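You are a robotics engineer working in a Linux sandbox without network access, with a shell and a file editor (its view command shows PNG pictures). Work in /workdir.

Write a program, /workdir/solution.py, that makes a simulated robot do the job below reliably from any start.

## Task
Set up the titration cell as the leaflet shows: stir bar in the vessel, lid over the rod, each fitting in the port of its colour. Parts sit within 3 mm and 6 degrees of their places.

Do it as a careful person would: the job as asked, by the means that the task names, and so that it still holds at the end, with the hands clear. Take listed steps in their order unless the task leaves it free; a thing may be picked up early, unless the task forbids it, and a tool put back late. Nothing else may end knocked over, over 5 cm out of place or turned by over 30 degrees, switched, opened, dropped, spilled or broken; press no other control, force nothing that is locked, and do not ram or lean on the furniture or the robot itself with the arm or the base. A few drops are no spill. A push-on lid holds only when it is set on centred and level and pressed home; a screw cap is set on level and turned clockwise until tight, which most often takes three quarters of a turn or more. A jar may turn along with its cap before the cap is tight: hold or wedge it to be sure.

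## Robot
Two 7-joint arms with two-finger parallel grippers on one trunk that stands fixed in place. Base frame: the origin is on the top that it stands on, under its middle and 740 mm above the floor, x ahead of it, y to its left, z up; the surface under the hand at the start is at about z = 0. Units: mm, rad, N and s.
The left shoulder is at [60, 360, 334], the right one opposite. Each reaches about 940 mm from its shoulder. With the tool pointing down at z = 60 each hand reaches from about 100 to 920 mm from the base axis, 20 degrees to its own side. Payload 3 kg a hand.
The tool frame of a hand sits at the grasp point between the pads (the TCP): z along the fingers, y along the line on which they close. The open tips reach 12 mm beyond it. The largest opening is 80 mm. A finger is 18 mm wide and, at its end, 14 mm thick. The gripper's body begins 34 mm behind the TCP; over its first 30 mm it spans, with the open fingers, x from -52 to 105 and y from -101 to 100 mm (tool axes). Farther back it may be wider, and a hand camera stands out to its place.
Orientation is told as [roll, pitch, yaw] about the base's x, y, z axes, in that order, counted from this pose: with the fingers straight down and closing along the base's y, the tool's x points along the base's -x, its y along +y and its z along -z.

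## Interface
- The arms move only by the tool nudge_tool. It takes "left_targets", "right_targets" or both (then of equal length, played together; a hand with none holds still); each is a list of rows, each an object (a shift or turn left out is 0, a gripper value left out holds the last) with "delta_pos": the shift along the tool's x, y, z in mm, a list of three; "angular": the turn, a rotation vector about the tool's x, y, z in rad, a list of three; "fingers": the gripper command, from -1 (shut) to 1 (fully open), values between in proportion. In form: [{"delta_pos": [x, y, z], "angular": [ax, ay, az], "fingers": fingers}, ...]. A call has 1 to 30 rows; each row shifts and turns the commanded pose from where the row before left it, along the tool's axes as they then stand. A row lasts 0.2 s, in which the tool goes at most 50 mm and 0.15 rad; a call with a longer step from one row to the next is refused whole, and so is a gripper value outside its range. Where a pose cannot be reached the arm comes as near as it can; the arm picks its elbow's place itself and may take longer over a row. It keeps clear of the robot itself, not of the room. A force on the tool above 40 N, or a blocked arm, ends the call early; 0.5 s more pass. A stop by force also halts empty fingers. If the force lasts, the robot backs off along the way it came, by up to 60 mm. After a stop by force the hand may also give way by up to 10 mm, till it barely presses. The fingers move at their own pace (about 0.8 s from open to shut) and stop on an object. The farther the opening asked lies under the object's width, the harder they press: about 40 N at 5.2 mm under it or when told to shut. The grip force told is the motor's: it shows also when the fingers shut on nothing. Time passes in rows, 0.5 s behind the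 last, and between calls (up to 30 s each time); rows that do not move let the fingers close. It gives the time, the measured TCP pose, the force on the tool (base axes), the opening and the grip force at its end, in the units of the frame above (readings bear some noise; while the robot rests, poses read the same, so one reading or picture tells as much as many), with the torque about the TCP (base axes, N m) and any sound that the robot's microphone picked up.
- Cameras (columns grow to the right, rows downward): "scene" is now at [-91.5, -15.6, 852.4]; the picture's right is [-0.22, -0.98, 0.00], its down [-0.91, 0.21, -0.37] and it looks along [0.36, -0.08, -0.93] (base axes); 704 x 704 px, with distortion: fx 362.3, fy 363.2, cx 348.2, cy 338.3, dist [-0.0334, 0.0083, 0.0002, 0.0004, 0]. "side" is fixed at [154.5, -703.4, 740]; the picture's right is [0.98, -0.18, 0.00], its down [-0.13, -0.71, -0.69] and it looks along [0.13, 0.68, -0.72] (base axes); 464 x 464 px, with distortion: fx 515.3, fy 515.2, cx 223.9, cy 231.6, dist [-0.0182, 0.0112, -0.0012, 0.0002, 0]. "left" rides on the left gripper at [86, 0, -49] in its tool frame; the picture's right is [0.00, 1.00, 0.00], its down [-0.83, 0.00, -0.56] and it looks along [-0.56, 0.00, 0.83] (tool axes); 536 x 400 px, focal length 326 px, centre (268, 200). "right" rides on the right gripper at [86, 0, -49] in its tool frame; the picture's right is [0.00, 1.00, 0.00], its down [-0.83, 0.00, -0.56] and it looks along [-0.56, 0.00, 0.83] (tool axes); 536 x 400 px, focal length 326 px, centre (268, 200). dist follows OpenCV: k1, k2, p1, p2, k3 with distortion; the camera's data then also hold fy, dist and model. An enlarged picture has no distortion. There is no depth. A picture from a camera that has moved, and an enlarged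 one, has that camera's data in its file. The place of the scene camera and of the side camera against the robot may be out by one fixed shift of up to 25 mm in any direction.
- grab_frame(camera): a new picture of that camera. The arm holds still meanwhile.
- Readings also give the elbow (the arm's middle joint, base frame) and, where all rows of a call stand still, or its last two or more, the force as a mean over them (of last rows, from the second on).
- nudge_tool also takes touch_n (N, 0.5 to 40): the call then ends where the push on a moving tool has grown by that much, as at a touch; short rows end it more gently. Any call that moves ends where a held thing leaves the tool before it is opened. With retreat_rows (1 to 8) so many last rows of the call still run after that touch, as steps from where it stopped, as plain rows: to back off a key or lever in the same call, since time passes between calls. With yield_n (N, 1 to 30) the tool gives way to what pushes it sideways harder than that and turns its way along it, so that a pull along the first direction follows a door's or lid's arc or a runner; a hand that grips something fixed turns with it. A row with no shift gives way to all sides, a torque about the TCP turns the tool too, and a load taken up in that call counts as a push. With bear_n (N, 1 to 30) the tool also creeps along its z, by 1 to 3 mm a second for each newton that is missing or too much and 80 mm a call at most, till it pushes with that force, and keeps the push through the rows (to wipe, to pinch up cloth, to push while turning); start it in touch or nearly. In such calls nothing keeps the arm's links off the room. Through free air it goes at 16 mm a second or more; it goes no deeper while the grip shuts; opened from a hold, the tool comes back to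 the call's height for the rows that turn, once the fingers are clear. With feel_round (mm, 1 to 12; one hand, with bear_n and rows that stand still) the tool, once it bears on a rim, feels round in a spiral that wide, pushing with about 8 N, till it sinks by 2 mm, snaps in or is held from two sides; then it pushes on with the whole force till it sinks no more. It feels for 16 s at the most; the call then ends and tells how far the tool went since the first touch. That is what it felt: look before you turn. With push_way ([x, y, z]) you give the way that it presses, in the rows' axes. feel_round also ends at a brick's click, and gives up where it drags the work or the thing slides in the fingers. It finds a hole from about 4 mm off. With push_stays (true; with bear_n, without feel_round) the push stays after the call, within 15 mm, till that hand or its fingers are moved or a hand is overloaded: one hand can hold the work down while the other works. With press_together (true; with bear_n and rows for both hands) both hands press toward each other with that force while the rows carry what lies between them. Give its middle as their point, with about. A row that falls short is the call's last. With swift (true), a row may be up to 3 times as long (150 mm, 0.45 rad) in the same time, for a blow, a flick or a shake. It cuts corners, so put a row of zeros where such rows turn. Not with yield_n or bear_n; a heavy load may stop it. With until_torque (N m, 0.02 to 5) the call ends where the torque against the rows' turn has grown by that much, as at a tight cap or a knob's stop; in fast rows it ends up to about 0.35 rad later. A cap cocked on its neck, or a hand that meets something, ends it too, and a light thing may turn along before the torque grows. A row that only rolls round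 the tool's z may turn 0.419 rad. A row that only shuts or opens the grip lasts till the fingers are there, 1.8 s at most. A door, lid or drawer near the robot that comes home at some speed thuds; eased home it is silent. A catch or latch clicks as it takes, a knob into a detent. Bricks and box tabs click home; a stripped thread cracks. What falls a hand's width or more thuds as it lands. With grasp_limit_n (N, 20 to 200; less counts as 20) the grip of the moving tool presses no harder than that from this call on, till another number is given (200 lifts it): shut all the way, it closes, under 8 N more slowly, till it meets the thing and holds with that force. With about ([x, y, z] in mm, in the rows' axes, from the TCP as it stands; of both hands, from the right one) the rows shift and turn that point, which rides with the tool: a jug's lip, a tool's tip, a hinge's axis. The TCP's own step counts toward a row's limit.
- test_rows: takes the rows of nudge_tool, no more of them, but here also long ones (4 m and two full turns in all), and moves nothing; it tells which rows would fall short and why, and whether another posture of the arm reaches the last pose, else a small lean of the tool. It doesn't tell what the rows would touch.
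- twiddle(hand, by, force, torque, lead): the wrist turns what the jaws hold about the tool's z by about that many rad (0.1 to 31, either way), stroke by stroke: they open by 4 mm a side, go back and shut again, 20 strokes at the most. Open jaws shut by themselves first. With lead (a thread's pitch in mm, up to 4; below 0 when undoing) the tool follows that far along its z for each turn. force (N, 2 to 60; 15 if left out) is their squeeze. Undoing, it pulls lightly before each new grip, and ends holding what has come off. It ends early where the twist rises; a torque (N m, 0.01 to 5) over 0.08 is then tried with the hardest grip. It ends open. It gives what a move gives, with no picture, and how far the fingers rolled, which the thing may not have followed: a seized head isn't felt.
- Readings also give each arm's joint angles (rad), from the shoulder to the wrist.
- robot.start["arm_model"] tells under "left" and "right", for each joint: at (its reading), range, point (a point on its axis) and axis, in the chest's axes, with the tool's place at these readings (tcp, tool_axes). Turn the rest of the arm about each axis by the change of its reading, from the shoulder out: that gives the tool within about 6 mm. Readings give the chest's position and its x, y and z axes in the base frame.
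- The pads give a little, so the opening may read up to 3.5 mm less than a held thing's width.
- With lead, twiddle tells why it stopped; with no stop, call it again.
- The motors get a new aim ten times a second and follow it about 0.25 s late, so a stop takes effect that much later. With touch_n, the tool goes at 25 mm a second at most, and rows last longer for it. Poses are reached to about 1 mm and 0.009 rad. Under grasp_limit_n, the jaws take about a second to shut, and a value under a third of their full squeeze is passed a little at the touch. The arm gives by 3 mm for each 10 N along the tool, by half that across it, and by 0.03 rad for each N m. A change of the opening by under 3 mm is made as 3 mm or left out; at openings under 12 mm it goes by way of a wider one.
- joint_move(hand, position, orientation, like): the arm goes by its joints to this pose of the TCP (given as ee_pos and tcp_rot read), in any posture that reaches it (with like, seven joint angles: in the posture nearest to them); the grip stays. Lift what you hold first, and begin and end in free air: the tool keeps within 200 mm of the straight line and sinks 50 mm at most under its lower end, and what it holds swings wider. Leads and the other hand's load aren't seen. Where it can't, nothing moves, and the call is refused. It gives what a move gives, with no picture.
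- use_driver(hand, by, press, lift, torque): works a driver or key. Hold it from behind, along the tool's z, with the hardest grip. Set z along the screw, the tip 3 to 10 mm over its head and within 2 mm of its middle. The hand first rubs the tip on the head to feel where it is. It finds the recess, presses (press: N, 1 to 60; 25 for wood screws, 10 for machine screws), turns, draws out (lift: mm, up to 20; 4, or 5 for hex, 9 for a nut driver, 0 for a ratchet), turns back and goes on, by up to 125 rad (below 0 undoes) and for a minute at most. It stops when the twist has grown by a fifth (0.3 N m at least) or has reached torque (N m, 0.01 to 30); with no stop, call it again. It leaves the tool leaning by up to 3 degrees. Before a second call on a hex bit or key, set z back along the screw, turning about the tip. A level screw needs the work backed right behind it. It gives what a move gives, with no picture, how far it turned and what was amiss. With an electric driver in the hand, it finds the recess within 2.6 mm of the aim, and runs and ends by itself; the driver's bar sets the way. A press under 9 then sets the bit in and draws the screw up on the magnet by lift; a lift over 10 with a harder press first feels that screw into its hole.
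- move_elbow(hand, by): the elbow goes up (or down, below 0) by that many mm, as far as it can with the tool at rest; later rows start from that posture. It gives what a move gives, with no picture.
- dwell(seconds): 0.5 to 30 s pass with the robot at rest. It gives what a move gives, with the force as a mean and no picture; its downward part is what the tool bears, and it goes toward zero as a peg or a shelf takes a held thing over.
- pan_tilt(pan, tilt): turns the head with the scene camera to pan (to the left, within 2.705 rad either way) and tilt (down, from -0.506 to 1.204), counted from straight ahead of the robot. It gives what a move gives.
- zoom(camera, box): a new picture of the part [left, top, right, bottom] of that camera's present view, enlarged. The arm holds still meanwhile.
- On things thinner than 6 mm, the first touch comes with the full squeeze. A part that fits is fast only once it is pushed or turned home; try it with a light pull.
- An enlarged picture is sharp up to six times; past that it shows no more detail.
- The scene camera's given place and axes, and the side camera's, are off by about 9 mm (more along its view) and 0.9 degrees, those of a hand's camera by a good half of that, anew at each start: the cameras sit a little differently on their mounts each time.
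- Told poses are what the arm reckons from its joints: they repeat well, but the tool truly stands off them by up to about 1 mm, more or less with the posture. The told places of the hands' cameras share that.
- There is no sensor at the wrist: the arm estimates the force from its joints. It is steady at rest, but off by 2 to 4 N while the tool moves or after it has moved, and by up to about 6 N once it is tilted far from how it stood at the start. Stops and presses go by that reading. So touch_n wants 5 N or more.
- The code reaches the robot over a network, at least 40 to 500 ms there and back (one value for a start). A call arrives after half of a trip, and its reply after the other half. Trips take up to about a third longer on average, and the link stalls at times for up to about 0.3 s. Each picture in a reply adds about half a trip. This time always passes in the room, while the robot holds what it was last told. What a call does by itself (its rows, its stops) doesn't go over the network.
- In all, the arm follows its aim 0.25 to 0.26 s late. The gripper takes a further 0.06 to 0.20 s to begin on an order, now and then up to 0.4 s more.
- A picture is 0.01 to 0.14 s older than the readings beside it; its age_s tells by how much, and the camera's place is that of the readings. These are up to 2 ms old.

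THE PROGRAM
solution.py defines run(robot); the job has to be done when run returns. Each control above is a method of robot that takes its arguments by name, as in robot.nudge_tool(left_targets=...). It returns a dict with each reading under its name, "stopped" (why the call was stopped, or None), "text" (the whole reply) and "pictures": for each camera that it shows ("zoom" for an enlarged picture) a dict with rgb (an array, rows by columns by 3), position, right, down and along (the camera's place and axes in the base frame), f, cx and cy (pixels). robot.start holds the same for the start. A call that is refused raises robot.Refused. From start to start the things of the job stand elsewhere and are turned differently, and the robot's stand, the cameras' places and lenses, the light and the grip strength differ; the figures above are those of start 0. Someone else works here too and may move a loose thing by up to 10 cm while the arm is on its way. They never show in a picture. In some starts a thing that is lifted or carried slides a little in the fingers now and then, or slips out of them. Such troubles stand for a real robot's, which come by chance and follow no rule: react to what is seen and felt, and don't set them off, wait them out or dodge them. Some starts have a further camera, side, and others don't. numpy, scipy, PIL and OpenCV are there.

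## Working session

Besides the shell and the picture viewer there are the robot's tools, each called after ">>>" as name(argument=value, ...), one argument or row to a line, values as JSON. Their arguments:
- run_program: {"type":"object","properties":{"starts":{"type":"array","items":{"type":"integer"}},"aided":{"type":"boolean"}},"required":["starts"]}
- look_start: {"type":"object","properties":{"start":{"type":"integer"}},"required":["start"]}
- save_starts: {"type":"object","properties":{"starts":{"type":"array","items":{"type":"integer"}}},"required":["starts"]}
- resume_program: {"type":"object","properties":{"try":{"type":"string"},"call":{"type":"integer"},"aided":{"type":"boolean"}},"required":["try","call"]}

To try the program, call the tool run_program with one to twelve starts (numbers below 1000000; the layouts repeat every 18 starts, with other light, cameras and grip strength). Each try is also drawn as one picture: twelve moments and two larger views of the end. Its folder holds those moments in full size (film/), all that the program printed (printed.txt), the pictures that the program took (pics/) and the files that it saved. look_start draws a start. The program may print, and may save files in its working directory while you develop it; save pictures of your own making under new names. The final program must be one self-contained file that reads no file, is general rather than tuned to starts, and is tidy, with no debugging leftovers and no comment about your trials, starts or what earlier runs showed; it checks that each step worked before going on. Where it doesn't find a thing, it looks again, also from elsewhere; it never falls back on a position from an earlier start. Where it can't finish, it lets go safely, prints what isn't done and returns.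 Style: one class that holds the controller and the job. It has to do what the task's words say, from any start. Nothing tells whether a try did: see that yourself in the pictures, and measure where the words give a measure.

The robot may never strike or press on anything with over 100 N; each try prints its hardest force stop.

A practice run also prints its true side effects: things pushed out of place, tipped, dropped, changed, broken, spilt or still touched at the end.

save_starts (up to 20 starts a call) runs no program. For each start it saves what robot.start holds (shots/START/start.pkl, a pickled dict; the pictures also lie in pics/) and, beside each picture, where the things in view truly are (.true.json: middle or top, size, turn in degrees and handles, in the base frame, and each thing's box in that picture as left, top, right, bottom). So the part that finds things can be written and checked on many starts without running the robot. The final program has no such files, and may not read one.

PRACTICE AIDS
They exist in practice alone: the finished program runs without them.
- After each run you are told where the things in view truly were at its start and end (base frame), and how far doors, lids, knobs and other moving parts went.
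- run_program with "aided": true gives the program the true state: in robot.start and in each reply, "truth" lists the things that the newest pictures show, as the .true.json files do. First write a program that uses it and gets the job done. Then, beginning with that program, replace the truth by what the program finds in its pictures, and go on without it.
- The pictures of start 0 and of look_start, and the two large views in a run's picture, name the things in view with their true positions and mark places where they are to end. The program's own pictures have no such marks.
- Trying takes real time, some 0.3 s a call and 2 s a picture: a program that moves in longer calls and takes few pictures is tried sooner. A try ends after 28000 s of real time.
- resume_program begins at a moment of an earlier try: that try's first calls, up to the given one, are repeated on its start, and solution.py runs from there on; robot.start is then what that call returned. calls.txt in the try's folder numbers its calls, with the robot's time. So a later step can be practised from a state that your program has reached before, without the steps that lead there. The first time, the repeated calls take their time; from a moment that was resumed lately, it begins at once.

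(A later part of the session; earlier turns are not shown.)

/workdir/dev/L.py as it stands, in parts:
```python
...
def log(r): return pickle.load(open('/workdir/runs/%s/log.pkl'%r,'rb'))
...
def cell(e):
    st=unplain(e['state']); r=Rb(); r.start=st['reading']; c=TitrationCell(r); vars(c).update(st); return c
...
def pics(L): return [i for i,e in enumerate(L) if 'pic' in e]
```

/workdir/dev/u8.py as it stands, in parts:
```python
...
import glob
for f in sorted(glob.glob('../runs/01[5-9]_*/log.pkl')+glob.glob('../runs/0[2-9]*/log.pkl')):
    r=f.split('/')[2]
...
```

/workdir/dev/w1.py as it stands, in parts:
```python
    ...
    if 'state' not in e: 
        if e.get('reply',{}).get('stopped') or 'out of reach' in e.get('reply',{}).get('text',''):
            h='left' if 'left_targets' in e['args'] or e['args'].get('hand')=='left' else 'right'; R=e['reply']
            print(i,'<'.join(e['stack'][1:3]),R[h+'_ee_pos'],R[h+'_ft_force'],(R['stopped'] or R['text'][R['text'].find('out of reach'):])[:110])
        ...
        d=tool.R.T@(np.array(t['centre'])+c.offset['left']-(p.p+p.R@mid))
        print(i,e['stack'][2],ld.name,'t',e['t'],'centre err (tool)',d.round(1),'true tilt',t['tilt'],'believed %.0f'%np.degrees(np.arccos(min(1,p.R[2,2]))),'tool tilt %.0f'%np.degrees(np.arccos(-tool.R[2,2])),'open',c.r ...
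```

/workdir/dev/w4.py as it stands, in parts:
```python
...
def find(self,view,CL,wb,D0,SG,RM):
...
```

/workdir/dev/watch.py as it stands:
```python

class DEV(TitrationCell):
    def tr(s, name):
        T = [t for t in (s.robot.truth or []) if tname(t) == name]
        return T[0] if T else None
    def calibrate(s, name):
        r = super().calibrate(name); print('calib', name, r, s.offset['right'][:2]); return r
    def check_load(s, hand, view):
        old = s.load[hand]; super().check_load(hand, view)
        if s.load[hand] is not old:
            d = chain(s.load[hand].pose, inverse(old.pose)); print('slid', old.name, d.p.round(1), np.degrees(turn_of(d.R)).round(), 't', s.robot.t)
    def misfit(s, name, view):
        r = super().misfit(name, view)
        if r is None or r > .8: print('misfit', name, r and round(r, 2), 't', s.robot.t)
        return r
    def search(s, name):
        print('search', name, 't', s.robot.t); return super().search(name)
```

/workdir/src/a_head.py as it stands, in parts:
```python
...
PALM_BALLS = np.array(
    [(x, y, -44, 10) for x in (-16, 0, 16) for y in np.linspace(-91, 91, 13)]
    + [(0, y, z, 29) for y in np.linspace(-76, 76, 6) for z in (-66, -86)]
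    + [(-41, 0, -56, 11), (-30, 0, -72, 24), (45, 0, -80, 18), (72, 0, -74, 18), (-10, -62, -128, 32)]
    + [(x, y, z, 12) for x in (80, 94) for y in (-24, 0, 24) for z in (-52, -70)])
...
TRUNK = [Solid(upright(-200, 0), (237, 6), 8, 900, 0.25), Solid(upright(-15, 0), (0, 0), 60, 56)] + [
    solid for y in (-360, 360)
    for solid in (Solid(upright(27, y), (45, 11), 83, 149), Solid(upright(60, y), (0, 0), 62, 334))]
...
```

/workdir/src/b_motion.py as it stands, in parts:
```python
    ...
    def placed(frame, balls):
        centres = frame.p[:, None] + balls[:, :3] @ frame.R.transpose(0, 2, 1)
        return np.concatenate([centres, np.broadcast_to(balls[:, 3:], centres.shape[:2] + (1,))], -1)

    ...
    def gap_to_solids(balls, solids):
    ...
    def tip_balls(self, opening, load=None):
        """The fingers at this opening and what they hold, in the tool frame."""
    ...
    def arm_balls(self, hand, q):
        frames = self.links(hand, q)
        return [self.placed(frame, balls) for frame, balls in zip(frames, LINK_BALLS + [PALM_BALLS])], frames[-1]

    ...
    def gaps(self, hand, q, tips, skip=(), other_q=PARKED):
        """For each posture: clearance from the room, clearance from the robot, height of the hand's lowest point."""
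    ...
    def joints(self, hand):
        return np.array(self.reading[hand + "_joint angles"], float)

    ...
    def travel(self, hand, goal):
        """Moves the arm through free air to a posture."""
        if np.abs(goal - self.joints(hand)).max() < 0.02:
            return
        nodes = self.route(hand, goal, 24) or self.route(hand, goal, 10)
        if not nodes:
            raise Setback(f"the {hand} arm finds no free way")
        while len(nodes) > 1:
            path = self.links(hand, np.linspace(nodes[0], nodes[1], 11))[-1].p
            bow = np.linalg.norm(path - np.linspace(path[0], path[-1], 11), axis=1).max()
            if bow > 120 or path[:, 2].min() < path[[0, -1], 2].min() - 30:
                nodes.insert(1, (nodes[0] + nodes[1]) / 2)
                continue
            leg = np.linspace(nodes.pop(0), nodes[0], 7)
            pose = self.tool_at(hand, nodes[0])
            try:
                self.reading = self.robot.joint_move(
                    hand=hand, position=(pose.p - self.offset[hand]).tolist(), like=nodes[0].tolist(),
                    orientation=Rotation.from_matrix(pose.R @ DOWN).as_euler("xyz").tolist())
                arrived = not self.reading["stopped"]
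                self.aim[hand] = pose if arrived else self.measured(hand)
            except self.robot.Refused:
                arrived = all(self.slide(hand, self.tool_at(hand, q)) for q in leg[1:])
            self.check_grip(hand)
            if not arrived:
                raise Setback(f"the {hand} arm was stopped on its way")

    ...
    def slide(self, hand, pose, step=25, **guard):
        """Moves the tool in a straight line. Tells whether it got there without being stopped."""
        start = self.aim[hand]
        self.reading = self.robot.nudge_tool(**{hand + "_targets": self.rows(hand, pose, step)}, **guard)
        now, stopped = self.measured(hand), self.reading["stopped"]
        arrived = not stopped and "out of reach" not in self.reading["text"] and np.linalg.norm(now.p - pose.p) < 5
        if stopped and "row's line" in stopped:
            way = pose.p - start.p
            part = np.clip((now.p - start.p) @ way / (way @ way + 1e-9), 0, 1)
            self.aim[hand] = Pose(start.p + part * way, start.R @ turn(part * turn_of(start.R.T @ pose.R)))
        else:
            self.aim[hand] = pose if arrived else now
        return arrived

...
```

View /workdir/v/a.png

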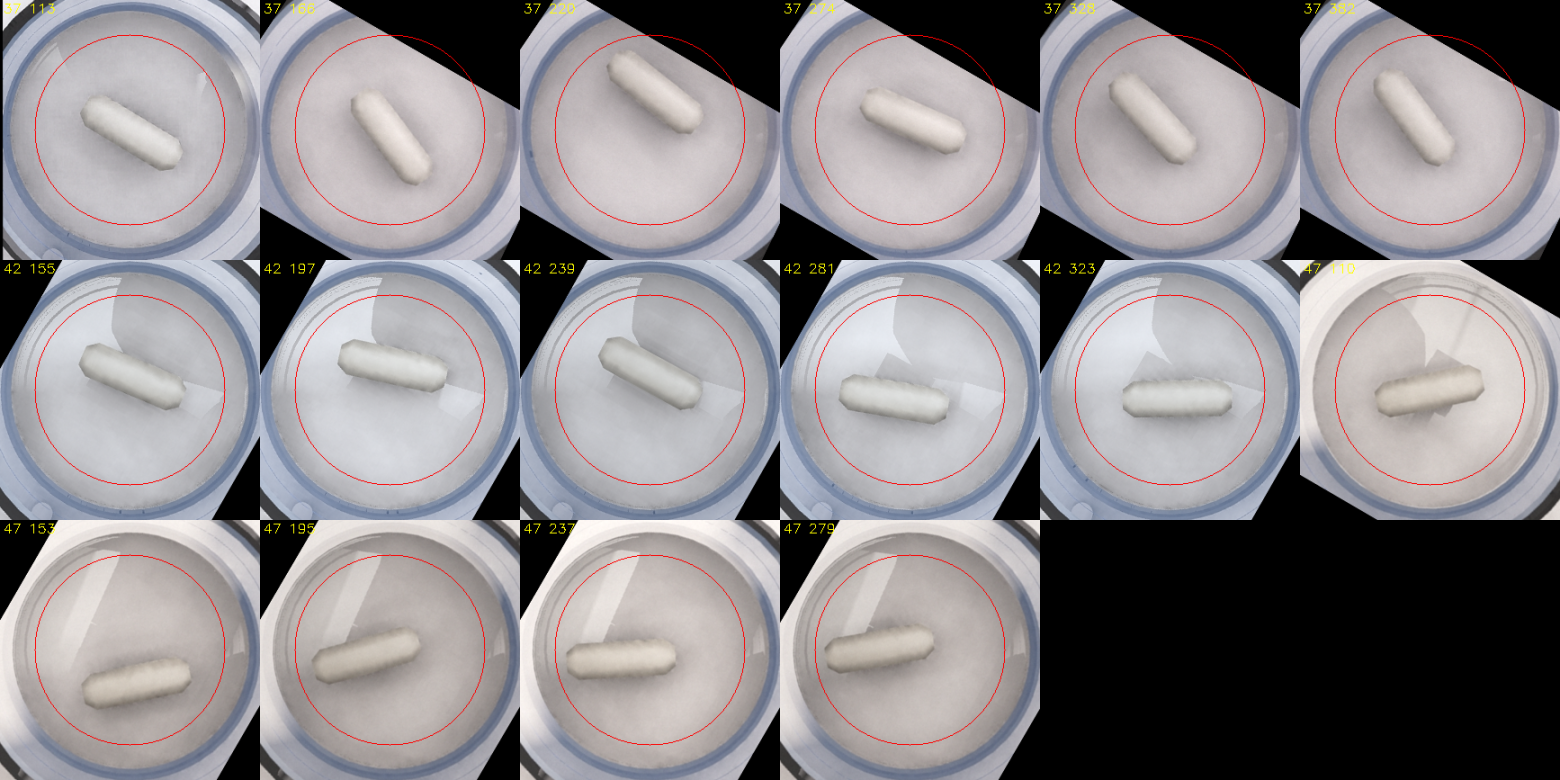

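```bash
cd /workdir/dev && export OMP_NUM_THREADS=1; cat > w6.py <<'EOF'
from S import *
import glob
ok=[]
for f in sorted(glob.glob('../runs/01[5-9]_*/log.pkl')+glob.glob('../runs/0[2-9]*/log.pkl')):
    r=f.split('/')[2]
    try: L=log(r); c=cell(L[pics(L)[0]])
    except Exception: continue
    for i,e in enumerate(L):
        R=e.get('reply')
        if not R or e['call'] not in('nudge_tool','joint_move'): continue
        h='left' if 'left_targets' in e['args'] or e['args'].get('hand')=='left' else 'right'
        q=np.array(R[h+'_joint angles']); parts,tool=c.arm_balls(h,q)
        g=[c.gap_to_solids(b,TRUNK)[0] for b in (c.placed(tool,PALM_BALLS),c.placed(tool,c.tip_balls(R[h+'_opening'])),parts[3],parts[4])]
        k=np.argmin([c.gap_to_solids(np.concatenate([c.placed(tool,PALM_BALLS),parts[3],parts[4]],1),[s])[0] for s in TRUNK])
        own=c.gaps(h,q,c.tip_balls(R[h+'_opening']))[1][0]
        if 'out of reach' in R['text']: print(r,i,h,'own %.0f'%own,np.round(g),k,R['text'][R['text'].find('(row'):][:70])
        elif own<25: ok.append((round(own),r[-2:],int(k),int(np.argmin(g)),round(min(g))))
print(sorted(set(ok))[:40])
EOF
python3 w6.py
```

```text
015_start16 133 right own 9 [61. 89. 56. 69.] 5 (row 1: the arm would meet the other arm; short by 24.0 mm and 0.0 rad
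015_start16 134 right own 7 [ 69.  97. 111.  98.] 5 (row 6: the arm is stretched; short by 14.0 mm and 0.0 rad)
right join
015_start16 137 right own 12 [ 70.  96. 122. 105.] 5 (row 1: the arm is stretched; short by 11.0 mm and 0.0 rad)
right join
015_start3 145 right own 3 [65. 81. 54. 65.] 5 (row 2: the arm would meet the other arm; short by 24.0 mm and 0.0 rad
015_start3 150 right own 3 [65. 81. 54. 65.] 5 (row 2: the arm would meet the other arm; short by 24.0 mm and 0.0 rad
015_start3 155 right own 3 [65. 81. 55. 65.] 5 (row 2: the arm would meet the other arm; short by 24.0 mm and 0.0 rad
017_start22 144 right own 16 [ 88. 143. 230. 178.] 5 (row 1: the arm would meet the other arm; short by 7.0 mm and 0.017 ra
017_start28 129 right own 4 [11. 25. 63. 57.] 4 (row 1: the arm would meet the robot's body; short by 3.0 mm and 0.0 r
019_start37 56 right own 12 [14. 34. 92. 39.] 4 (row 6: the arm would meet the robot's body; short by 5.0 mm and 0.0 r
019_start37 64 right own 10 [10. 49. 90. 40.] 4 (row 6: the arm would meet the robot's body; short by 5.0 mm and 0.0 r
[(-10, 't3', 5, 2, 30), (-10, 't3', 5, 2, 31), (-9, 't3', 5, 2, 30), (-9, 't3', 5, 2, 31), (2, '14', 5, 0, 20), (4, '28', 4, 0, 11), (4, 't3', 4, 0, 4), (5, '14', 5, 0, 49), (5, '28', 4, 0, 13), (5, '28', 5, 2, 66), (5, '28', 5, 2, 67), (6, '14', 5, 0, 48), (6, '16', 0, 2, 30), (6, '16', 5, 0, 69), (6, 't3', 4, 0, 6), (7, '16', 0, 2, 31), (7, '37', 4, 0, 30), (7, '50', 4, 0, 64), (7, '50', 5, 3, 70), (8, '14', 5, 2, 44), (8, '16', 5, 2, 55), (8, '32', 5, 3, 70), (8, '32', 5, 3, 71), (8, '37', 4, 0, 30), (8, '50', 4, 0, 44), (9, '16', 5, 0, 66), (9, '32', 4, 0, 52), (9, '32', 4, 0, 65), (9, '50', 4, 0, 52), (9, '50', 4, 0, 64), (9, '50', 5, 3, 71), (10, '32', 4, 0, 46), (10, '32', 4, 0, 47), (10, '32', 4, 0, 65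), (10, '38', 4, 0, 10), (10, '50', 5, 0, 70), (11, '23', 3, 0, 61), (11, '32', 5, 0, 70), (11, '32', 5, 0, 71), (11, '37', 4, 0, 28)]
```

```bash
cd /workdir; ls; ls dev src; wc -l src/*; cat dev/build.py
```

```text
dev
pics
runs
shots
solution.py
src
start0
v
dev:
L.py
S.py
aided.py
base.py
bound.pkl
build.py
core.py
dims.json
dims_a.json
dims_b.json
drop.py
e1.py
e2.py
e3.py
e4.py
e5.py
e6.py
e7.py
e_job_old.py
g1.pkl
g1.py
g2.py
geo.py
k1.py
k2.py
k3.py
kin.py
log.py
m1.py
mod.py
mont.py
mounts.pkl
mounts_old.pkl
o1.py
ov.py
p1.py
p2.py
p3.py
p4.py
p5.py
p6.py
pall.sh
poke.py
r1.py
r2.py
r3.py
s1.py
s1_0.pkl
s1_1.pkl
s1r.py
s2.py
s3.py
s3_0.pkl
s3_1.pkl
s3r.py
s4.py
s5.py
s6.py
s6_0.pkl
s6_1.pkl
s6r.py
st.py
st2.py
t1.py
ta.txt
tb.txt
tr.py
tune.py
tw.py
u1.py
u2.py
u3.py
u4.py
u4a.txt
u4b.txt
u5.py
u6.py
u7.py
u8.py
u9.py
v1.py
v2.py
v3.py
w1.py
w2.py
w3.py
w4.py
w5.py
w6.py
watch.py

src:
a_head.py
b_motion.py
c_plan.py
d_see.py
e_job.py
  246 src/a_head.py
  324 src/b_motion.py
  117 src/c_plan.py
  273 src/d_see.py
  321 src/e_job.py
 1281 total
import sys
mode=sys.argv[1]
R=lambda *f:''.join(open('/workdir/'+x).read() for x in f)
core=('src/a_head.py','src/b_motion.py','src/c_plan.py')
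if mode=='aided': s=R(*core,'src/e_job.py','dev/tw.py','dev/aided.py','dev/log.py')
if mode=='dev': s=R(*core,'src/d_see.py','src/e_job.py','dev/tw.py','dev/watch.py','dev/log.py')
if mode=='x': s=R(*core,'src/d_see.py','src/e_job.py','dev/tw.py','dev/watch.py',sys.argv[2],'dev/log.py')
if mode=='final': s=R(*core,'src/d_see.py','src/e_job.py')+'\n\ndef run(robot):\n    TitrationCell(robot).run()\n'
open('/workdir/solution.py','w').write(s); compile(s,'s','exec'); print(len(s.splitlines()),'lines')
```

```bash
cd /workdir; cat src/a_head.py src/b_motion.py
```

```text
"""Sets up the titration cell in the order of its leaflet. Lengths are in mm, angles in rad."""
import contextlib
import itertools
from collections import namedtuple

import cv2
import numpy as np
from scipy.ndimage import gaussian_filter1d
from scipy.spatial.transform import Rotation

UP = np.array([0.0, 0.0, 1.0])
DOWN = np.diag([-1.0, 1.0, -1.0])
HANDS = ("left", "right")
THINGS = ("stand", "holder", "vessel", "stir bar", "lid")
MIRROR = {"left": -1, "right": 1}
LOW = np.array([-2.862, -1.728, -2.862, 0.105, -2.862, -0.576, -3.648])
HIGH = np.array([2.862, 1.728, 2.862, 3.037, 2.862, 3.124, 2.077])
PARKED = np.array([0.0, -0.3, 0.0, 1.2, 0.0, 2.45, 0.0])
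LENS = np.array([86.0, 0.0, -49.0])
SIGHT = np.array([-0.562, 0.0, 0.827])
CRUISE = 200
TOUCH = 10
POKER = "temperature probe"
TILTS = (0.0, 0.25, -0.25, 0.5, -0.5, 0.75, -0.75)

# Balls (x, y, z, radius) that cover each link, in the frames that links() returns.
LINK_BALLS = [np.array(balls, float) for balls in (
    [(0, -72, 0, 63), (0, 72, 0, 63)],
    [(0, 0, 100, 65), (0, 0, 170, 65), (25, 0, 245, 65), (82, -55, 316, 60), (82, 55, 316, 60)],
    [(-60, 0, 70, 65), (-82, 0, 130, 62), (-82, 0, 195, 60)],
    [(0, side * y, z, r) for side in (-1, 1) for y, z, r in ((50, -130, 40), (72, -65, 36), (72, 0, 46))],
    [(0, 0, 0, 55), (-88, 0, -28, 53), (-88, 0, 15, 53), (-88, 0, 55, 54)],
)]
PALM_BALLS = np.array(
    [(x, y, -44, 10) for x in (-16, 0, 16) for y in np.linspace(-91, 91, 13)]
    + [(0, y, z, 29) for y in np.linspace(-76, 76, 6) for z in (-66, -86)]
    + [(-41, 0, -56, 11), (-30, 0, -72, 24), (45, 0, -80, 18), (72, 0, -74, 18), (-10, -62, -128, 32)]
    + [(x, y, z, 12) for x in (80, 94) for y in (-24, 0, 24) for z in (-52, -70)])

Pose = namedtuple("Pose", "p R")
# An upright box with rounded corners whose x faces lean inward by `taper` for each mm of height.
Solid = namedtuple("Solid", "pose half radius top taper", defaults=[0.0])
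# A vertical way between a working pose and the posture `above` it.
Approach = namedtuple("Approach", "cost hand pose q above")
# How to take a part, and the free spot to bring it to if it cannot go straight to its seat.
Plan = namedtuple("Plan", "cost way grasp spot", defaults=[None])
Load = namedtuple("Load", "name pose")
# In a part's own frame: where it belongs on the stand, how low the finger tips take it, its width there, how much
# wider they open, how far it reaches into its seat, balls that cover it, its top and a fitting's slot in the holder.
Part = namedtuple("Part", "seat tips width slack depth balls top slot", defaults=[None])
# A convex piece of a thing between two rings of points. `bore` is the share of its width that is hollow.
Slice = namedtuple("Slice", "colour rings bore")
View = namedtuple("View", "hand rgb lens f centre tool opening")
Match = namedtuple("Match", "support pose")


def rz(a):
    c, s, o = np.cos(a), np.sin(a), np.zeros(np.shape(a))
    return np.stack([c, -s, o, s, c, o, o, o, o + 1], -1).reshape(np.shape(a) + (3, 3))


def ry(a):
    c, s, o = np.cos(a), np.sin(a), np.zeros(np.shape(a))
    return np.stack([c, o, s, o, o + 1, o, -s, o, c], -1).reshape(np.shape(a) + (3, 3))


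def turn(vector):
    return Rotation.from_rotvec(vector).as_matrix()


def turn_of(R):
    return Rotation.from_matrix(R).as_rotvec()


def upright(x, y, z=0.0, yaw=0.0):
    return Pose(np.array([x, y, z], float), rz(yaw))


def yaw_of(pose):
    return np.arctan2(pose.R[1, 0], pose.R[0, 0])


def chain(a, b):
    return Pose(a.p + a.R @ b.p, a.R @ b.R)


def inverse(a):
    return Pose(-a.R.T @ a.p, a.R.T)


def nudged(pose, change):
    return chain(pose, Pose(change[:3], turn(change[3:])))


def raised(pose, height):
    return Pose(pose.p + height * UP, pose.R)


def apart(a, b):
    return np.hypot(*(a.p - b.p)[:2])


def resting(name):
    return upright(0, 0, 5 * (name == "stir bar"))


def fitting(slot, port, tips, width, depth, top, rest=121):
    seat = upright(25 * np.cos(np.radians(port)), 25 * np.sin(np.radians(port)), rest)
    return Part(seat, tips, width, 12, depth, [(0, 0, z, 8) for z in np.arange(8 - depth, top - 7, 12)], top, slot)


PARTS = {
    "vessel": Part(upright(0, 0, 24), 58, 71, 9, 15,
                   [(*(rz(a) @ [22, 0, z]), 15) for a in np.arange(0, 6.2, 0.785) for z in (15, 45)], 85),
    "stir bar": Part(upright(0, 0, 33), -2.7, 9, 20, 16, [(-9, 0, 0, 6), (9, 0, 0, 6)], 5),
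    "lid": Part(upright(0, 0, 102), 21, 12, 14, 32,
                [(*(rz(a) @ [31, 0, 10]), 10) for a in np.arange(0, 6.2, 0.52)] + [(0, 58, 12, 13)], 37),
    "sleeve": fitting(-100, 90, 1.5, 21, 12, 12),
    "stopper": fitting(-60, 306, 22, 14.5, 19, 38),
    "temperature probe": fitting(20, 18, 23, 14, 79, 50),
    "dosing tip": fitting(-20, 162, 22.5, 14, 79, 46),
    "drying tube": fitting(100, 234, 35, 15, 18, 56),
    "electrode": fitting(60, 90, 23, 15, 85, 48, rest=133),
}
FITTINGS = [name for name, part in PARTS.items() if part.slot is not None]
TRUNK = [Solid(upright(-200, 0), (237, 6), 8, 900, 0.25), Solid(upright(-15, 0), (0, 0), 60, 56)] + [
    solid for y in (-360, 360)
    for solid in (Solid(upright(27, y), (45, 11), 83, 149), Solid(upright(60, y), (0, 0), 62, 334))]
SHAPES = {
    "stand": [Solid(upright(0, 12.5), (60, 67.5), 0, 37), Solid(upright(0, 57), (0, 0), 5, 139)],
    "holder": [Solid(upright(0, 0, 0, np.pi / 2), (40, 125), 0, 98, 0.24)],
    "vessel": [Solid(upright(0, 0), (0, 0), 36, 85)],
    "lid": [Solid(upright(0, 0), (0, 0), 41, 19), Solid(upright(0, 50), (0, 0), 21, 19)],
    **{name: [Solid(upright(0, 0), (0, 0), PARTS[name].width / 2 + 0.5, PARTS[name].top)] for name in FITTINGS},
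}

# A colour's tone: blue against red, green against both and brightness, in logarithms, counted from the table's.
TONE = np.array([[-1, -0.575, 0.167], [0, 1.15, 0.167], [1, -0.575, 0.167]])
COLOURS = {"table": (0, 0, 0), "white": (-0.35, 0.02, 0.22), "grey": (-0.25, -0.02, 0.02), "dark": (-0.3, 0, -0.35),
           "red": (-1.15, -0.42, -0.1), "green": (-0.17, 0.55, -0.07), "blue": (0.5, -0.02, -0.05),
           "yellow": (-1.3, 0.4, 0.05), "purple": (-0.2, -0.48, -0.07), "unknown": (0, 0, 0)}
TONES = np.array(list(COLOURS.values()))
UNKNOWN = len(COLOURS) - 1
PORTS = {"purple": "sleeve", "red": "stopper", "yellow": "temperature probe", "blue": "dosing tip",
         "green": "drying tube"}
ROUND = rz((np.arange(40) + 0.5) * np.pi / 20)[:, :, 0]


def drum(colour, low, high, radius, at=(0, 0), half=(0, 0), bore=0.0, step=5):
    """Slices of an upright cylinder, or with `half` of a box with rounded corners."""
    rings = [[*at, z] + np.sign(ROUND) * [*half, 0] + radius * ROUND
             for z in np.linspace(low, high, int((high - low) / step) + 2)]
    return [Slice(list(COLOURS).index(colour), np.array(pair), bore) for pair in zip(rings, rings[1:])]


def patch(colour, z, radius, **shape):
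    return drum(colour, z, z + 0.1, radius, **shape)


def reshaped(slices, change):
    return [piece._replace(rings=change(piece.rings)) for piece in slices]


def tent(rings):
    return np.dstack([rings[..., 0] * (1 - rings[..., 2] / 265), rings[..., 1:]])


def port_rings(width):
    return [piece for colour, name in PORTS.items() for piece in patch(
        colour, 19.1, width + 3.05 * (name == "sleeve"), at=PARTS[name].seat.p[:2])]


PLUG = drum("white", -18.7, -13, 4.3) + drum("white", -13, -3, 5.5)
GLASS = drum("unknown", 0, 70, 36.5)
# How things look.
MODELS = {
    "leaflet": reshaped(drum("white", 0, 264, 0, half=(96.5, 210), step=30), tent),
    "stand": (drum("white", 4.5, 21.7, 5, (0, 12.5), (55, 62.5), step=30)
              + drum("grey", 24.6, 37.5, 42.05, bore=0.875, step=30) + drum("unknown", 24, 139, 5.5, (0, 57.5))),
    "holder": (drum("grey", 0, 7.7, 0, half=(124.5, 39.8), step=30) + drum("grey", 83, 98, 0, half=(125, 17.3), step=30)
               + [piece for x in (-120, 120) for piece in drum("grey", 7, 83, 0, (x, 0), (5, 17.3), step=90)]
               + [piece for name in FITTINGS for piece in patch(
                   "dark", 98, 9.8 if name == "sleeve" else 7.2, at=(PARTS[name].slot, 0))]),
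    "vessel": (drum("white", 72.5, 85, 35.9, bore=1.0, step=30) + patch("dark", 85, 36, bore=0.93)
               + patch("unknown", 85.1, 31.5)),
    "stir bar": drum("white", -2, 2, 4.2, half=(11, 0.9), step=30),
    "lid": (reshaped(drum("white", 1.5, 19.1, 41, step=30),
                     lambda rings: rings + (ROUND[:, 1:2] > 0.48) * ([0, 58, 0] - 28 * ROUND))
            + port_rings(10.05) + drum("white", 19.1, 37, 6)
            + [piece._replace(colour=UNKNOWN) for piece in port_rings(6.7)]),
    "sleeve": (drum("white", -11.4, -3, 8.4) + drum("white", 0, 10.2, 11) + patch("dark", 10.2, 6.4)
               + drum("white", 10.4, 11.8, 11, bore=0.72)),
    "stopper": PLUG + drum("red", 0, 3.5, 7.5) + drum("red", 3.5, 21.6, 4.2) + drum("red", 21.6, 36.5, 7),
    "temperature probe": (PLUG + drum("unknown", -79, -19, 1.5) + drum("yellow", 0, 40.3, 7.3)
                          + drum("unknown", 40.3, 50, 4.5)),
    "dosing tip": PLUG + drum("white", -79, -19, 2) + drum("blue", 0, 35, 6.8) + drum("unknown", 35, 45.5, 2.5),
    "drying tube": PLUG + drum("green", 0, 8.3, 7.8) + drum("white", 8.3, 46.2, 7.8) + drum("green", 46.2, 54.5, 8),
    "electrode": drum("white", -81, -3, 6) + drum("purple", 0, 37, 7.8) + drum("unknown", 37, 48.5, 5.3),
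}
# Loops of points whose colours give a thing away from almost any side.
PROBES = {
    "leaflet": (reshaped(patch("white", 15, 0, at=(-96, 0), half=(0, 195)), tent)
                + patch("table", 0, 0, at=(-112, 0), half=(0, 195))
                + [piece for y in (-1, 1) for colour, off in (("white", 198), ("table", 225))
                   for piece in reshaped(patch(colour, 40, 0, at=(-96, y * off), half=(20, 0)), tent)]),
    "stand": (patch("white", 24, 0, at=(0, 12.5), half=(54, 61)) + patch("white", 24, 27) + patch("grey", 32, 39.5)
              + patch("table", 14, 0, at=(0, 12.5), half=(70, 78))),
    "holder": (patch("grey", 98, 0, half=(121, 13)) + patch("grey", 8, 0, half=(119, 34))
               + patch("table", 4, 0, half=(133, 48))),
    "vessel": patch("white", 79, 36) + patch("table", 79, 43) + patch("table", 79, 29),
    "stir bar": patch("white", 0, 1.5, half=(10, 0)) + patch("table", 0, 11, half=(10, 0)),
    "lid": port_rings(8.4) + patch("white", 19, 38) + patch("white", 19, 0, at=(0, 46), half=(13, 0)),
    "sleeve": patch("white", 9, 8.5) + patch("dark", 10, 2),
    "stopper": patch("red", 30, 3) + patch("red", 10, 2),
    "temperature probe": patch("yellow", 30, 4) + patch("yellow", 10, 4),
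    "dosing tip": patch("blue", 26, 4) + patch("blue", 8, 4),
    "drying tube": patch("green", 51, 4) + patch("green", 4, 4),
    "electrode": patch("purple", 28, 4) + patch("purple", 8, 4),
}
# The share of its outline that a thing must show to be believed at a new place.
PROOF = {"leaflet": 0.33, "stand": 0.7, "holder": 0.75, "vessel": 0.5, "stir bar": 0.95, "lid": 0.88}


class Setback(Exception):
    """A step did not work and may be tried again."""


class TitrationCell:
    """Finds the parts with the cameras, plans the arms' moves and assembles the cell."""

    def __init__(self, robot):
        self.robot = robot
        self.reading = robot.start
        self.random = np.random.default_rng(0)
        self.offset = {hand: np.zeros(3) for hand in HANDS}
        self.aim = {hand: self.measured(hand) for hand in HANDS}
        self.load = dict.fromkeys(HANDS)
        self.mount = {hand: np.zeros(6) for hand in HANDS}
        self.walls = np.array([660.0, 520.0])
        self.leaflets = [upright(600, y) for y in (-420, 0, 420)]
        self.at = {}
        self.overviews = []
        self.loose = set()
        self.vouched = set()
        self.done = []
        self.refused = []

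    # ---------------------------------------------------------------- kinematics

    def shoulder(self, hand):
        return np.array([60.0, -360.0 * MIRROR[hand], 334.0]) + self.offset[hand]

    def links(self, hand, q):
        """Poses of shoulder, upper arm, elbow, forearm, wrist and tool for each row of joint angles."""
        s = MIRROR[hand]
        q = np.atleast_2d(q) * [s, 1, s, 1, s, 1, s]
        R1 = rz(q[:, 0])
        R3 = R1 @ ry(q[:, 1]) @ rz(q[:, 2])
        R4 = R3 @ ry(q[:, 3])
        R5 = R4 @ rz(q[:, 4])
        R6 = R5 @ ry(q[:, 5])
        shoulder = np.tile(self.shoulder(hand), (len(q), 1))
        elbow = shoulder + R3 @ [82.5, 0, 316]
        wrist = elbow + R4 @ [-82.5, 0, 384]
        return [Pose(shoulder, R1), Pose(shoulder, R3), Pose(elbow, R4), Pose(wrist, R5), Pose(wrist, R6),
                Pose(wrist + R6 @ [-88, 0, 207], R6 @ rz(q[:, 6]))]

    def tool_at(self, hand, q):
        tool = self.links(hand, q)[-1]
        return Pose(tool.p[0], tool.R[0])

    def postures(self, hand, pose):
        """Joint angles that reach the pose, sampled over the last joint."""
        s = MIRROR[hand]
        q7 = np.arange(LOW[6], HIGH[6], 0.03)
        R6 = pose.R @ rz(-s * q7)
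        reach = pose.p - R6 @ [-88, 0, 207] - self.shoulder(hand)
        upper, fore = np.hypot(82.5, 316), np.hypot(82.5, 384)
        found = []
        with np.errstate(invalid="ignore", divide="ignore"):
            q4 = np.arccos(((reach ** 2).sum(1) - upper ** 2 - fore ** 2) / (2 * upper * fore))
            q4 += np.arctan2(82.5, 316) + np.arctan2(82.5, 384)
            v4 = ry(-q4) @ [82.5, 0, 316] + [-82.5, 0, 384]
            v6 = np.einsum("nji,nj->ni", R6, reach)
            roll = np.arcsin(-v6[:, 1] / v4[:, 0])
            for q5 in (roll, np.sign(roll) * np.pi - roll):
                q6 = np.arctan2(v4[:, 0] * np.cos(q5), v4[:, 2]) - np.arctan2(v6[:, 0], v6[:, 2])
                q6 = (q6 + 1.5) % (2 * np.pi) - 1.5
                R3 = R6 @ ry(-q6) @ rz(-q5) @ ry(-q4)
                for g in (1, -1):
                    q1 = np.arctan2(g * R3[:, 1, 2], g * R3[:, 0, 2])
                    q2 = g * np.arccos(np.clip(R3[:, 2, 2], -1, 1))
                    q3 = np.arctan2(g * R3[:, 2, 1], -g * R3[:, 2, 0])
                    found.append(np.stack([s * q1, q2, s * q3, q4, s * q5, q6, q7], 1))
        q = np.concatenate(found)
        return q[((q > LOW + 0.05) & (q < HIGH - 0.05)).all(1)]

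    def follow(self, hand, q, pose):
        """The posture with the least joint motion from q to a nearby pose, or None."""
        s = MIRROR[hand]
        for _ in range(5):
            l1, l3, l4, l5, l6, tool = (Pose(link.p[0], link.R[0]) for link in self.links(hand, q))
            error = np.r_[(pose.p - tool.p) / 300, turn_of(pose.R @ tool.R.T)]
            if np.abs(error).max() < 1e-3:
                return q if ((q > LOW + 0.03) & (q < HIGH - 0.03)).all() else None
            axes = np.array([s * UP, l1.R[:, 1], s * l3.R[:, 2], l4.R[:, 1], s * l5.R[:, 2], l6.R[:, 1],
                             s * tool.R[:, 2]])
            levers = tool.p - np.array([l1.p, l1.p, l1.p, l4.p, l5.p, l5.p, tool.p])
            J = np.c_[np.cross(axes, levers) / 300, axes].T
            q = q + J.T @ np.linalg.solve(J @ J.T + 1e-4 * np.eye(6), error)
        return None

    # ---------------------------------------------------------------- clearances

    @staticmethod
    def placed(frame, balls):
        centres = frame.p[:, None] + balls[:, :3] @ frame.R.transpose(0, 2, 1)
        return np.concatenate([centres, np.broadcast_to(balls[:, 3:], centres.shape[:2] + (1,))], -1)

    @staticmethod
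    def gap_to_solids(balls, solids):
        gap = np.full(len(balls), 1000.0)
        for solid in solids:
            local = (balls[..., :3] - solid.pose.p) @ solid.pose.R
            u = np.abs(local[..., 0]) - solid.half[0] + solid.taper * np.minimum(local[..., 2], solid.top)
            u, v = u / np.hypot(1, solid.taper), np.abs(local[..., 1]) - solid.half[1]
            side = np.hypot(np.maximum(u, 0), np.maximum(v, 0)) + np.minimum(np.maximum(u, v), 0) - solid.radius
            top = local[..., 2] - solid.top
            away = np.hypot(np.maximum(side, 0), np.maximum(top, 0)) + np.minimum(np.maximum(side, top), 0)
            gap = np.minimum(gap, (away - balls[..., 3]).min(1))
        return gap

    @staticmethod
    def gap_to_balls(a, b):
        square = ((a[..., :3] ** 2).sum(-1)[..., None] + (b[..., :3] ** 2).sum(-1)[:, None]
                  - 2 * a[..., :3] @ b[..., :3].transpose(0, 2, 1))
        return (np.sqrt(np.maximum(square, 0)) - a[..., 3:] - b[:, None, :, 3]).min((1, 2))

    def gap_to_walls(self, balls):
        return ((self.walls - balls[..., :2]).min(-1) - balls[..., 3]).min(1)

    def tip_balls(self, opening, load=None):
        """The fingers at this opening and what they hold, in the tool frame."""
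        fingers = np.array([(x, side * (opening / 2 + y), z, r) for side in (-1, 1) for x in (-3, 3)
                            for y, z, r in ((7, 5, 7), (8, -5, 8), (14, -15, 8), (19, -26, 9))])
        if load is None:
            return fingers
        balls = np.array(PARTS[load.name].balls, float)
        return np.r_[fingers, np.c_[load.pose.p + balls[:, :3] @ load.pose.R.T, balls[:, 3]]]

    def arm_balls(self, hand, q):
        frames = self.links(hand, q)
        return [self.placed(frame, balls) for frame, balls in zip(frames, LINK_BALLS + [PALM_BALLS])], frames[-1]

    def slot(self, name):
        return chain(self.at["holder"], upright(PARTS[name].slot, 0, 98))

    def seat(self, name):
        return chain(self.at["stand"], PARTS[name].seat)

    def whereabouts(self, name):
        """Where a thing was last seen or put, or None."""
        if any(load and load.name == name for load in self.load.values()):
            return None
        if name in self.done:
            return self.seat(name)
        if name in FITTINGS and name not in self.loose:
            return self.slot(name) if "holder" in self.at else None
        return self.at.get(name)

    def solids(self, skip=()):
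        solids = [Solid(pose, (97, 210), 8, 270, 0.364) for pose in self.leaflets]
        for name, shapes in SHAPES.items():
            pose = self.whereabouts(name)
            if pose is None or name in skip:
                continue
            if pose.R[2, 2] < 0.9:
                solids.append(Solid(upright(*pose.p[:2]), (0, 0), 60, 2 * pose.p[2] + 5))
            else:
                solids += [solid._replace(pose=chain(pose, solid.pose)) for solid in shapes]
        return solids

    def hand_gaps(self, tool, tips, skip=()):
        """Clearance of the hand from the room and from the robot's fixed parts. The fingers may near `skip`."""
        palm, ends = self.placed(tool, PALM_BALLS), self.placed(tool, tips)
        both = np.concatenate([palm, ends], 1)
        room = np.min([self.gap_to_solids(palm, self.solids()), self.gap_to_solids(ends, self.solids(skip)),
                       self.gap_to_walls(both), (palm[..., 2] - palm[..., 3]).min(1)], 0)
        return room, self.gap_to_solids(both, TRUNK), both

    def gaps(self, hand, q, tips, skip=(), other_q=PARKED):
        """For each posture: clearance from the room, clearance from the robot, height of the hand's lowest point."""
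        parts, tool = self.arm_balls(hand, q)
        room, own, whole_hand = self.hand_gaps(tool, tips, skip)
        arm, outer = np.concatenate(parts[1:5], 1), np.concatenate(parts[3:5] + [whole_hand], 1)
        other = HANDS[hand == "left"]
        other_parts, other_tool = self.arm_balls(other, other_q)
        other_hand = self.placed(other_tool, np.array([(20, y, -55, 115) for y in (-40, 40)]))
        other_arm = np.concatenate(other_parts[:5] + [other_hand], 1)
        room = np.min([room, self.gap_to_solids(arm, self.solids()) - 10, self.gap_to_walls(arm) - 10,
                       (arm[..., 2] - arm[..., 3]).min(1) - 40], 0)
        own = np.min([own, self.gap_to_solids(np.concatenate(parts[3:5], 1), TRUNK),
                      self.gap_to_solids(arm, TRUNK[:1]),
                      self.gap_to_balls(outer, np.concatenate([parts[0], parts[1][:, :2]], 1)),
                      self.gap_to_balls(np.concatenate([arm, whole_hand], 1), other_arm) - 8,
                      self.gap_to_balls(parts[3], other_arm) - 24], 0)
        return room, own, (whole_hand[..., 2] - whole_hand[..., 3]).min(1)

    # ---------------------------------------------------------------- planning

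    @staticmethod
    def crowding(room, own):
        """Cost of small clearances, infinite where they are too small."""
        cost = (2 * np.clip(1 - room / 30, 0, None) ** 2 + np.clip(7 - room, 0, None)
                + 4 * np.clip((26 - own) / 20, 0, None) ** 2)
        return np.where((room < 2) | (own < -8), np.inf, cost)

    def approach(self, hand, pose, tips, skip=(), lift=0):
        """The best way to bring the tool down to the pose from at least `lift` above it, or None."""
        if any(h == hand and np.linalg.norm(pose.p - no.p) < 15 and np.linalg.norm(pose.R - no.R) < 0.15
               for h, no in self.refused):
            return None
        if np.isinf(self.crowding(*self.hand_gaps(Pose(pose.p[None], pose.R[None]), tips, skip)[:2])):
            return None
        q = self.postures(hand, pose)
        margin = np.minimum(q - LOW, HIGH - q)
        cost = (q ** 2) @ [0.05, 0, 0.4, 0, 0.25, 0, 0] + (np.clip(0.35 - margin, 0, None) ** 2).sum(1) * 12
        cost += 3 * np.clip(1.1 - q[:, 3], 0, None)
        order = np.argsort(cost)
        order = order[::len(order) // 40 + 1]
        if not len(order):
            return None
        room, own, lowest = self.gaps(hand, q[order], tips, skip)
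        cost = cost[order] + self.crowding(room, own)
        heights = np.arange(20, max(lift, CRUISE - lowest[0]) + 20, 20)
        for i in np.argsort(cost)[:3]:
            if np.isinf(cost[i]):
                break
            way = [q[order[i]]]
            for height in heights:
                step = self.follow(hand, way[-1], raised(pose, height))
                if step is None or np.abs(step - way[-1]).max() > 0.35:
                    break
                way.append(step)
            crowded = self.crowding(*self.gaps(hand, np.array(way), tips, skip)[:2])
            free = np.argmax(np.r_[crowded > crowded[0] + 2, True]) - 1
            if 20 * free >= lift:
                return Approach(cost[i] + crowded[free] + 0.3 * (len(heights) - free), hand, pose, way[0], way[free])
        return None

    def route(self, hand, goal, clearance):
        """Postures between which the arm can move in straight joint motions to the goal, or None."""
        tips = self.tip_balls(self.reading[hand + "_opening"], self.load[hand])
        start, other_q = self.joints(hand), self.joints(HANDS[hand == "left"])
        ends = np.array([start, goal])
        usual = np.array([clearance, clearance, CRUISE - 12, 0.65])[:, None]

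        def margins(q):
            return np.array([*self.gaps(hand, q, tips, other_q=other_q), -self.links(hand, q)[-1].R[:, 2, 2]])

        lacking = np.maximum(usual - margins(ends) + np.array([3, 3, 8, 0.05])[:, None], 0)

        def free_part(a, b):
            """The free beginning of the straight motion from a to b, and whether that is all of it."""
            q = np.linspace(a, b, int(np.linalg.norm(b - a) / 0.05) + 2)
            near = np.clip(1.3 - 1.5 * np.abs(q[:, None] - ends).max(-1), 0, 1)
            good = (margins(q) > usual - (near * lacking[:, None]).max(-1)).all(0)
            return q[:np.argmin(np.r_[good, False])], good.all()

        def grow(tree, target):
            branch = min(tree, key=lambda nodes: np.linalg.norm(nodes[-1] - target))
            q, whole = free_part(branch[-1], target)
            if whole or len(q) > 4:
                tree.append(branch + [target if whole else q[-3]])
            return whole

        def shortened(path):
            kept = path[:1]
            while len(path) > 1:
                path = path[next(i for i in range(len(path) - 1, 0, -1)
                                 if i == 1 or free_part(path[0], path[i])[1]):]
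                kept.append(path[0])
            return kept

        if free_part(start, goal)[1]:
            return [start, goal]
        found, trees = [], [[[start]], [[goal]]]
        for i in range(600):
            target = start + self.random.uniform(-0.1, 1.1) * (goal - start)
            target[1:6] += self.random.uniform(0, 0.5) * (PARKED - target)[1:6]
            target += self.random.normal(size=7) * self.random.uniform(0, 0.3 + i / 500)
            grow(trees[i % 2], np.clip(target, LOW + 0.1, HIGH - 0.1))
            if grow(trees[1 - i % 2], trees[i % 2][-1][-1]):
                found.append(shortened(trees[0][-1] + trees[1][-1][-2::-1]))
                trees = [[[start]], [[goal]]]
            if found and (len(found) == 5 or i > 150):
                return min(found, key=lambda path: (np.linalg.norm(np.diff(path, axis=0), axis=1) + 0.4).sum())
        return None

    # ---------------------------------------------------------------- moving

    def joints(self, hand):
        return np.array(self.reading[hand + "_joint angles"], float)

    def measured(self, hand):
        return Pose(self.reading[hand + "_ee_pos"] + self.offset[hand],
                    Rotation.from_euler("xyz", self.reading[hand + "_tcp_rot"]).as_matrix() @ DOWN)

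    def travel(self, hand, goal):
        """Moves the arm through free air to a posture."""
        if np.abs(goal - self.joints(hand)).max() < 0.02:
            return
        nodes = self.route(hand, goal, 24) or self.route(hand, goal, 10)
        if not nodes:
            raise Setback(f"the {hand} arm finds no free way")
        while len(nodes) > 1:
            path = self.links(hand, np.linspace(nodes[0], nodes[1], 11))[-1].p
            bow = np.linalg.norm(path - np.linspace(path[0], path[-1], 11), axis=1).max()
            if bow > 120 or path[:, 2].min() < path[[0, -1], 2].min() - 30:
                nodes.insert(1, (nodes[0] + nodes[1]) / 2)
                continue
            leg = np.linspace(nodes.pop(0), nodes[0], 7)
            pose = self.tool_at(hand, nodes[0])
            try:
                self.reading = self.robot.joint_move(
                    hand=hand, position=(pose.p - self.offset[hand]).tolist(), like=nodes[0].tolist(),
                    orientation=Rotation.from_matrix(pose.R @ DOWN).as_euler("xyz").tolist())
                arrived = not self.reading["stopped"]
                self.aim[hand] = pose if arrived else self.measured(hand)
            except self.robot.Refused:
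                arrived = all(self.slide(hand, self.tool_at(hand, q)) for q in leg[1:])
            self.check_grip(hand)
            if not arrived:
                raise Setback(f"the {hand} arm was stopped on its way")

    def rows(self, hand, pose, step):
        start = self.aim[hand]
        shift, spin = pose.p - start.p, turn_of(start.R.T @ pose.R)
        n = int(np.clip(np.ceil(max(np.linalg.norm(shift) / step, np.linalg.norm(spin) / 0.1)), 1, 30))
        return [{"delta_pos": (shift / n @ start.R @ turn(spin * i / n)).tolist(), "angular": (spin / n).tolist()}
                for i in range(n)]

    def slide(self, hand, pose, step=25, **guard):
        """Moves the tool in a straight line. Tells whether it got there without being stopped."""
        start = self.aim[hand]
        self.reading = self.robot.nudge_tool(**{hand + "_targets": self.rows(hand, pose, step)}, **guard)
        now, stopped = self.measured(hand), self.reading["stopped"]
        arrived = not stopped and "out of reach" not in self.reading["text"] and np.linalg.norm(now.p - pose.p) < 5
        if stopped and "row's line" in stopped:
            way = pose.p - start.p
            part = np.clip((now.p - start.p) @ way / (way @ way + 1e-9), 0, 1)
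            self.aim[hand] = Pose(start.p + part * way, start.R @ turn(part * turn_of(start.R.T @ pose.R)))
        else:
            self.aim[hand] = pose if arrived else now
        return arrived

    def set_fingers(self, hand, opening):
        self.reading = self.robot.nudge_tool(**{hand + "_targets": [{"fingers": min(opening / 40 - 1, 1.0)}]})
        if self.reading["stopped"]:
            self.aim[hand] = self.measured(hand)
        return self.reading[hand + "_opening"]

    def check_grip(self, hand):
        if self.load[hand] and self.reading[hand + "_opening"] < 3:
            name, self.load[hand] = self.load[hand].name, None
            raise Setback(f"the {name} slipped out of the fingers")

    def reach(self, hand, q):
        self.travel(HANDS[hand == "left"], PARKED)
        self.travel(hand, q)
```

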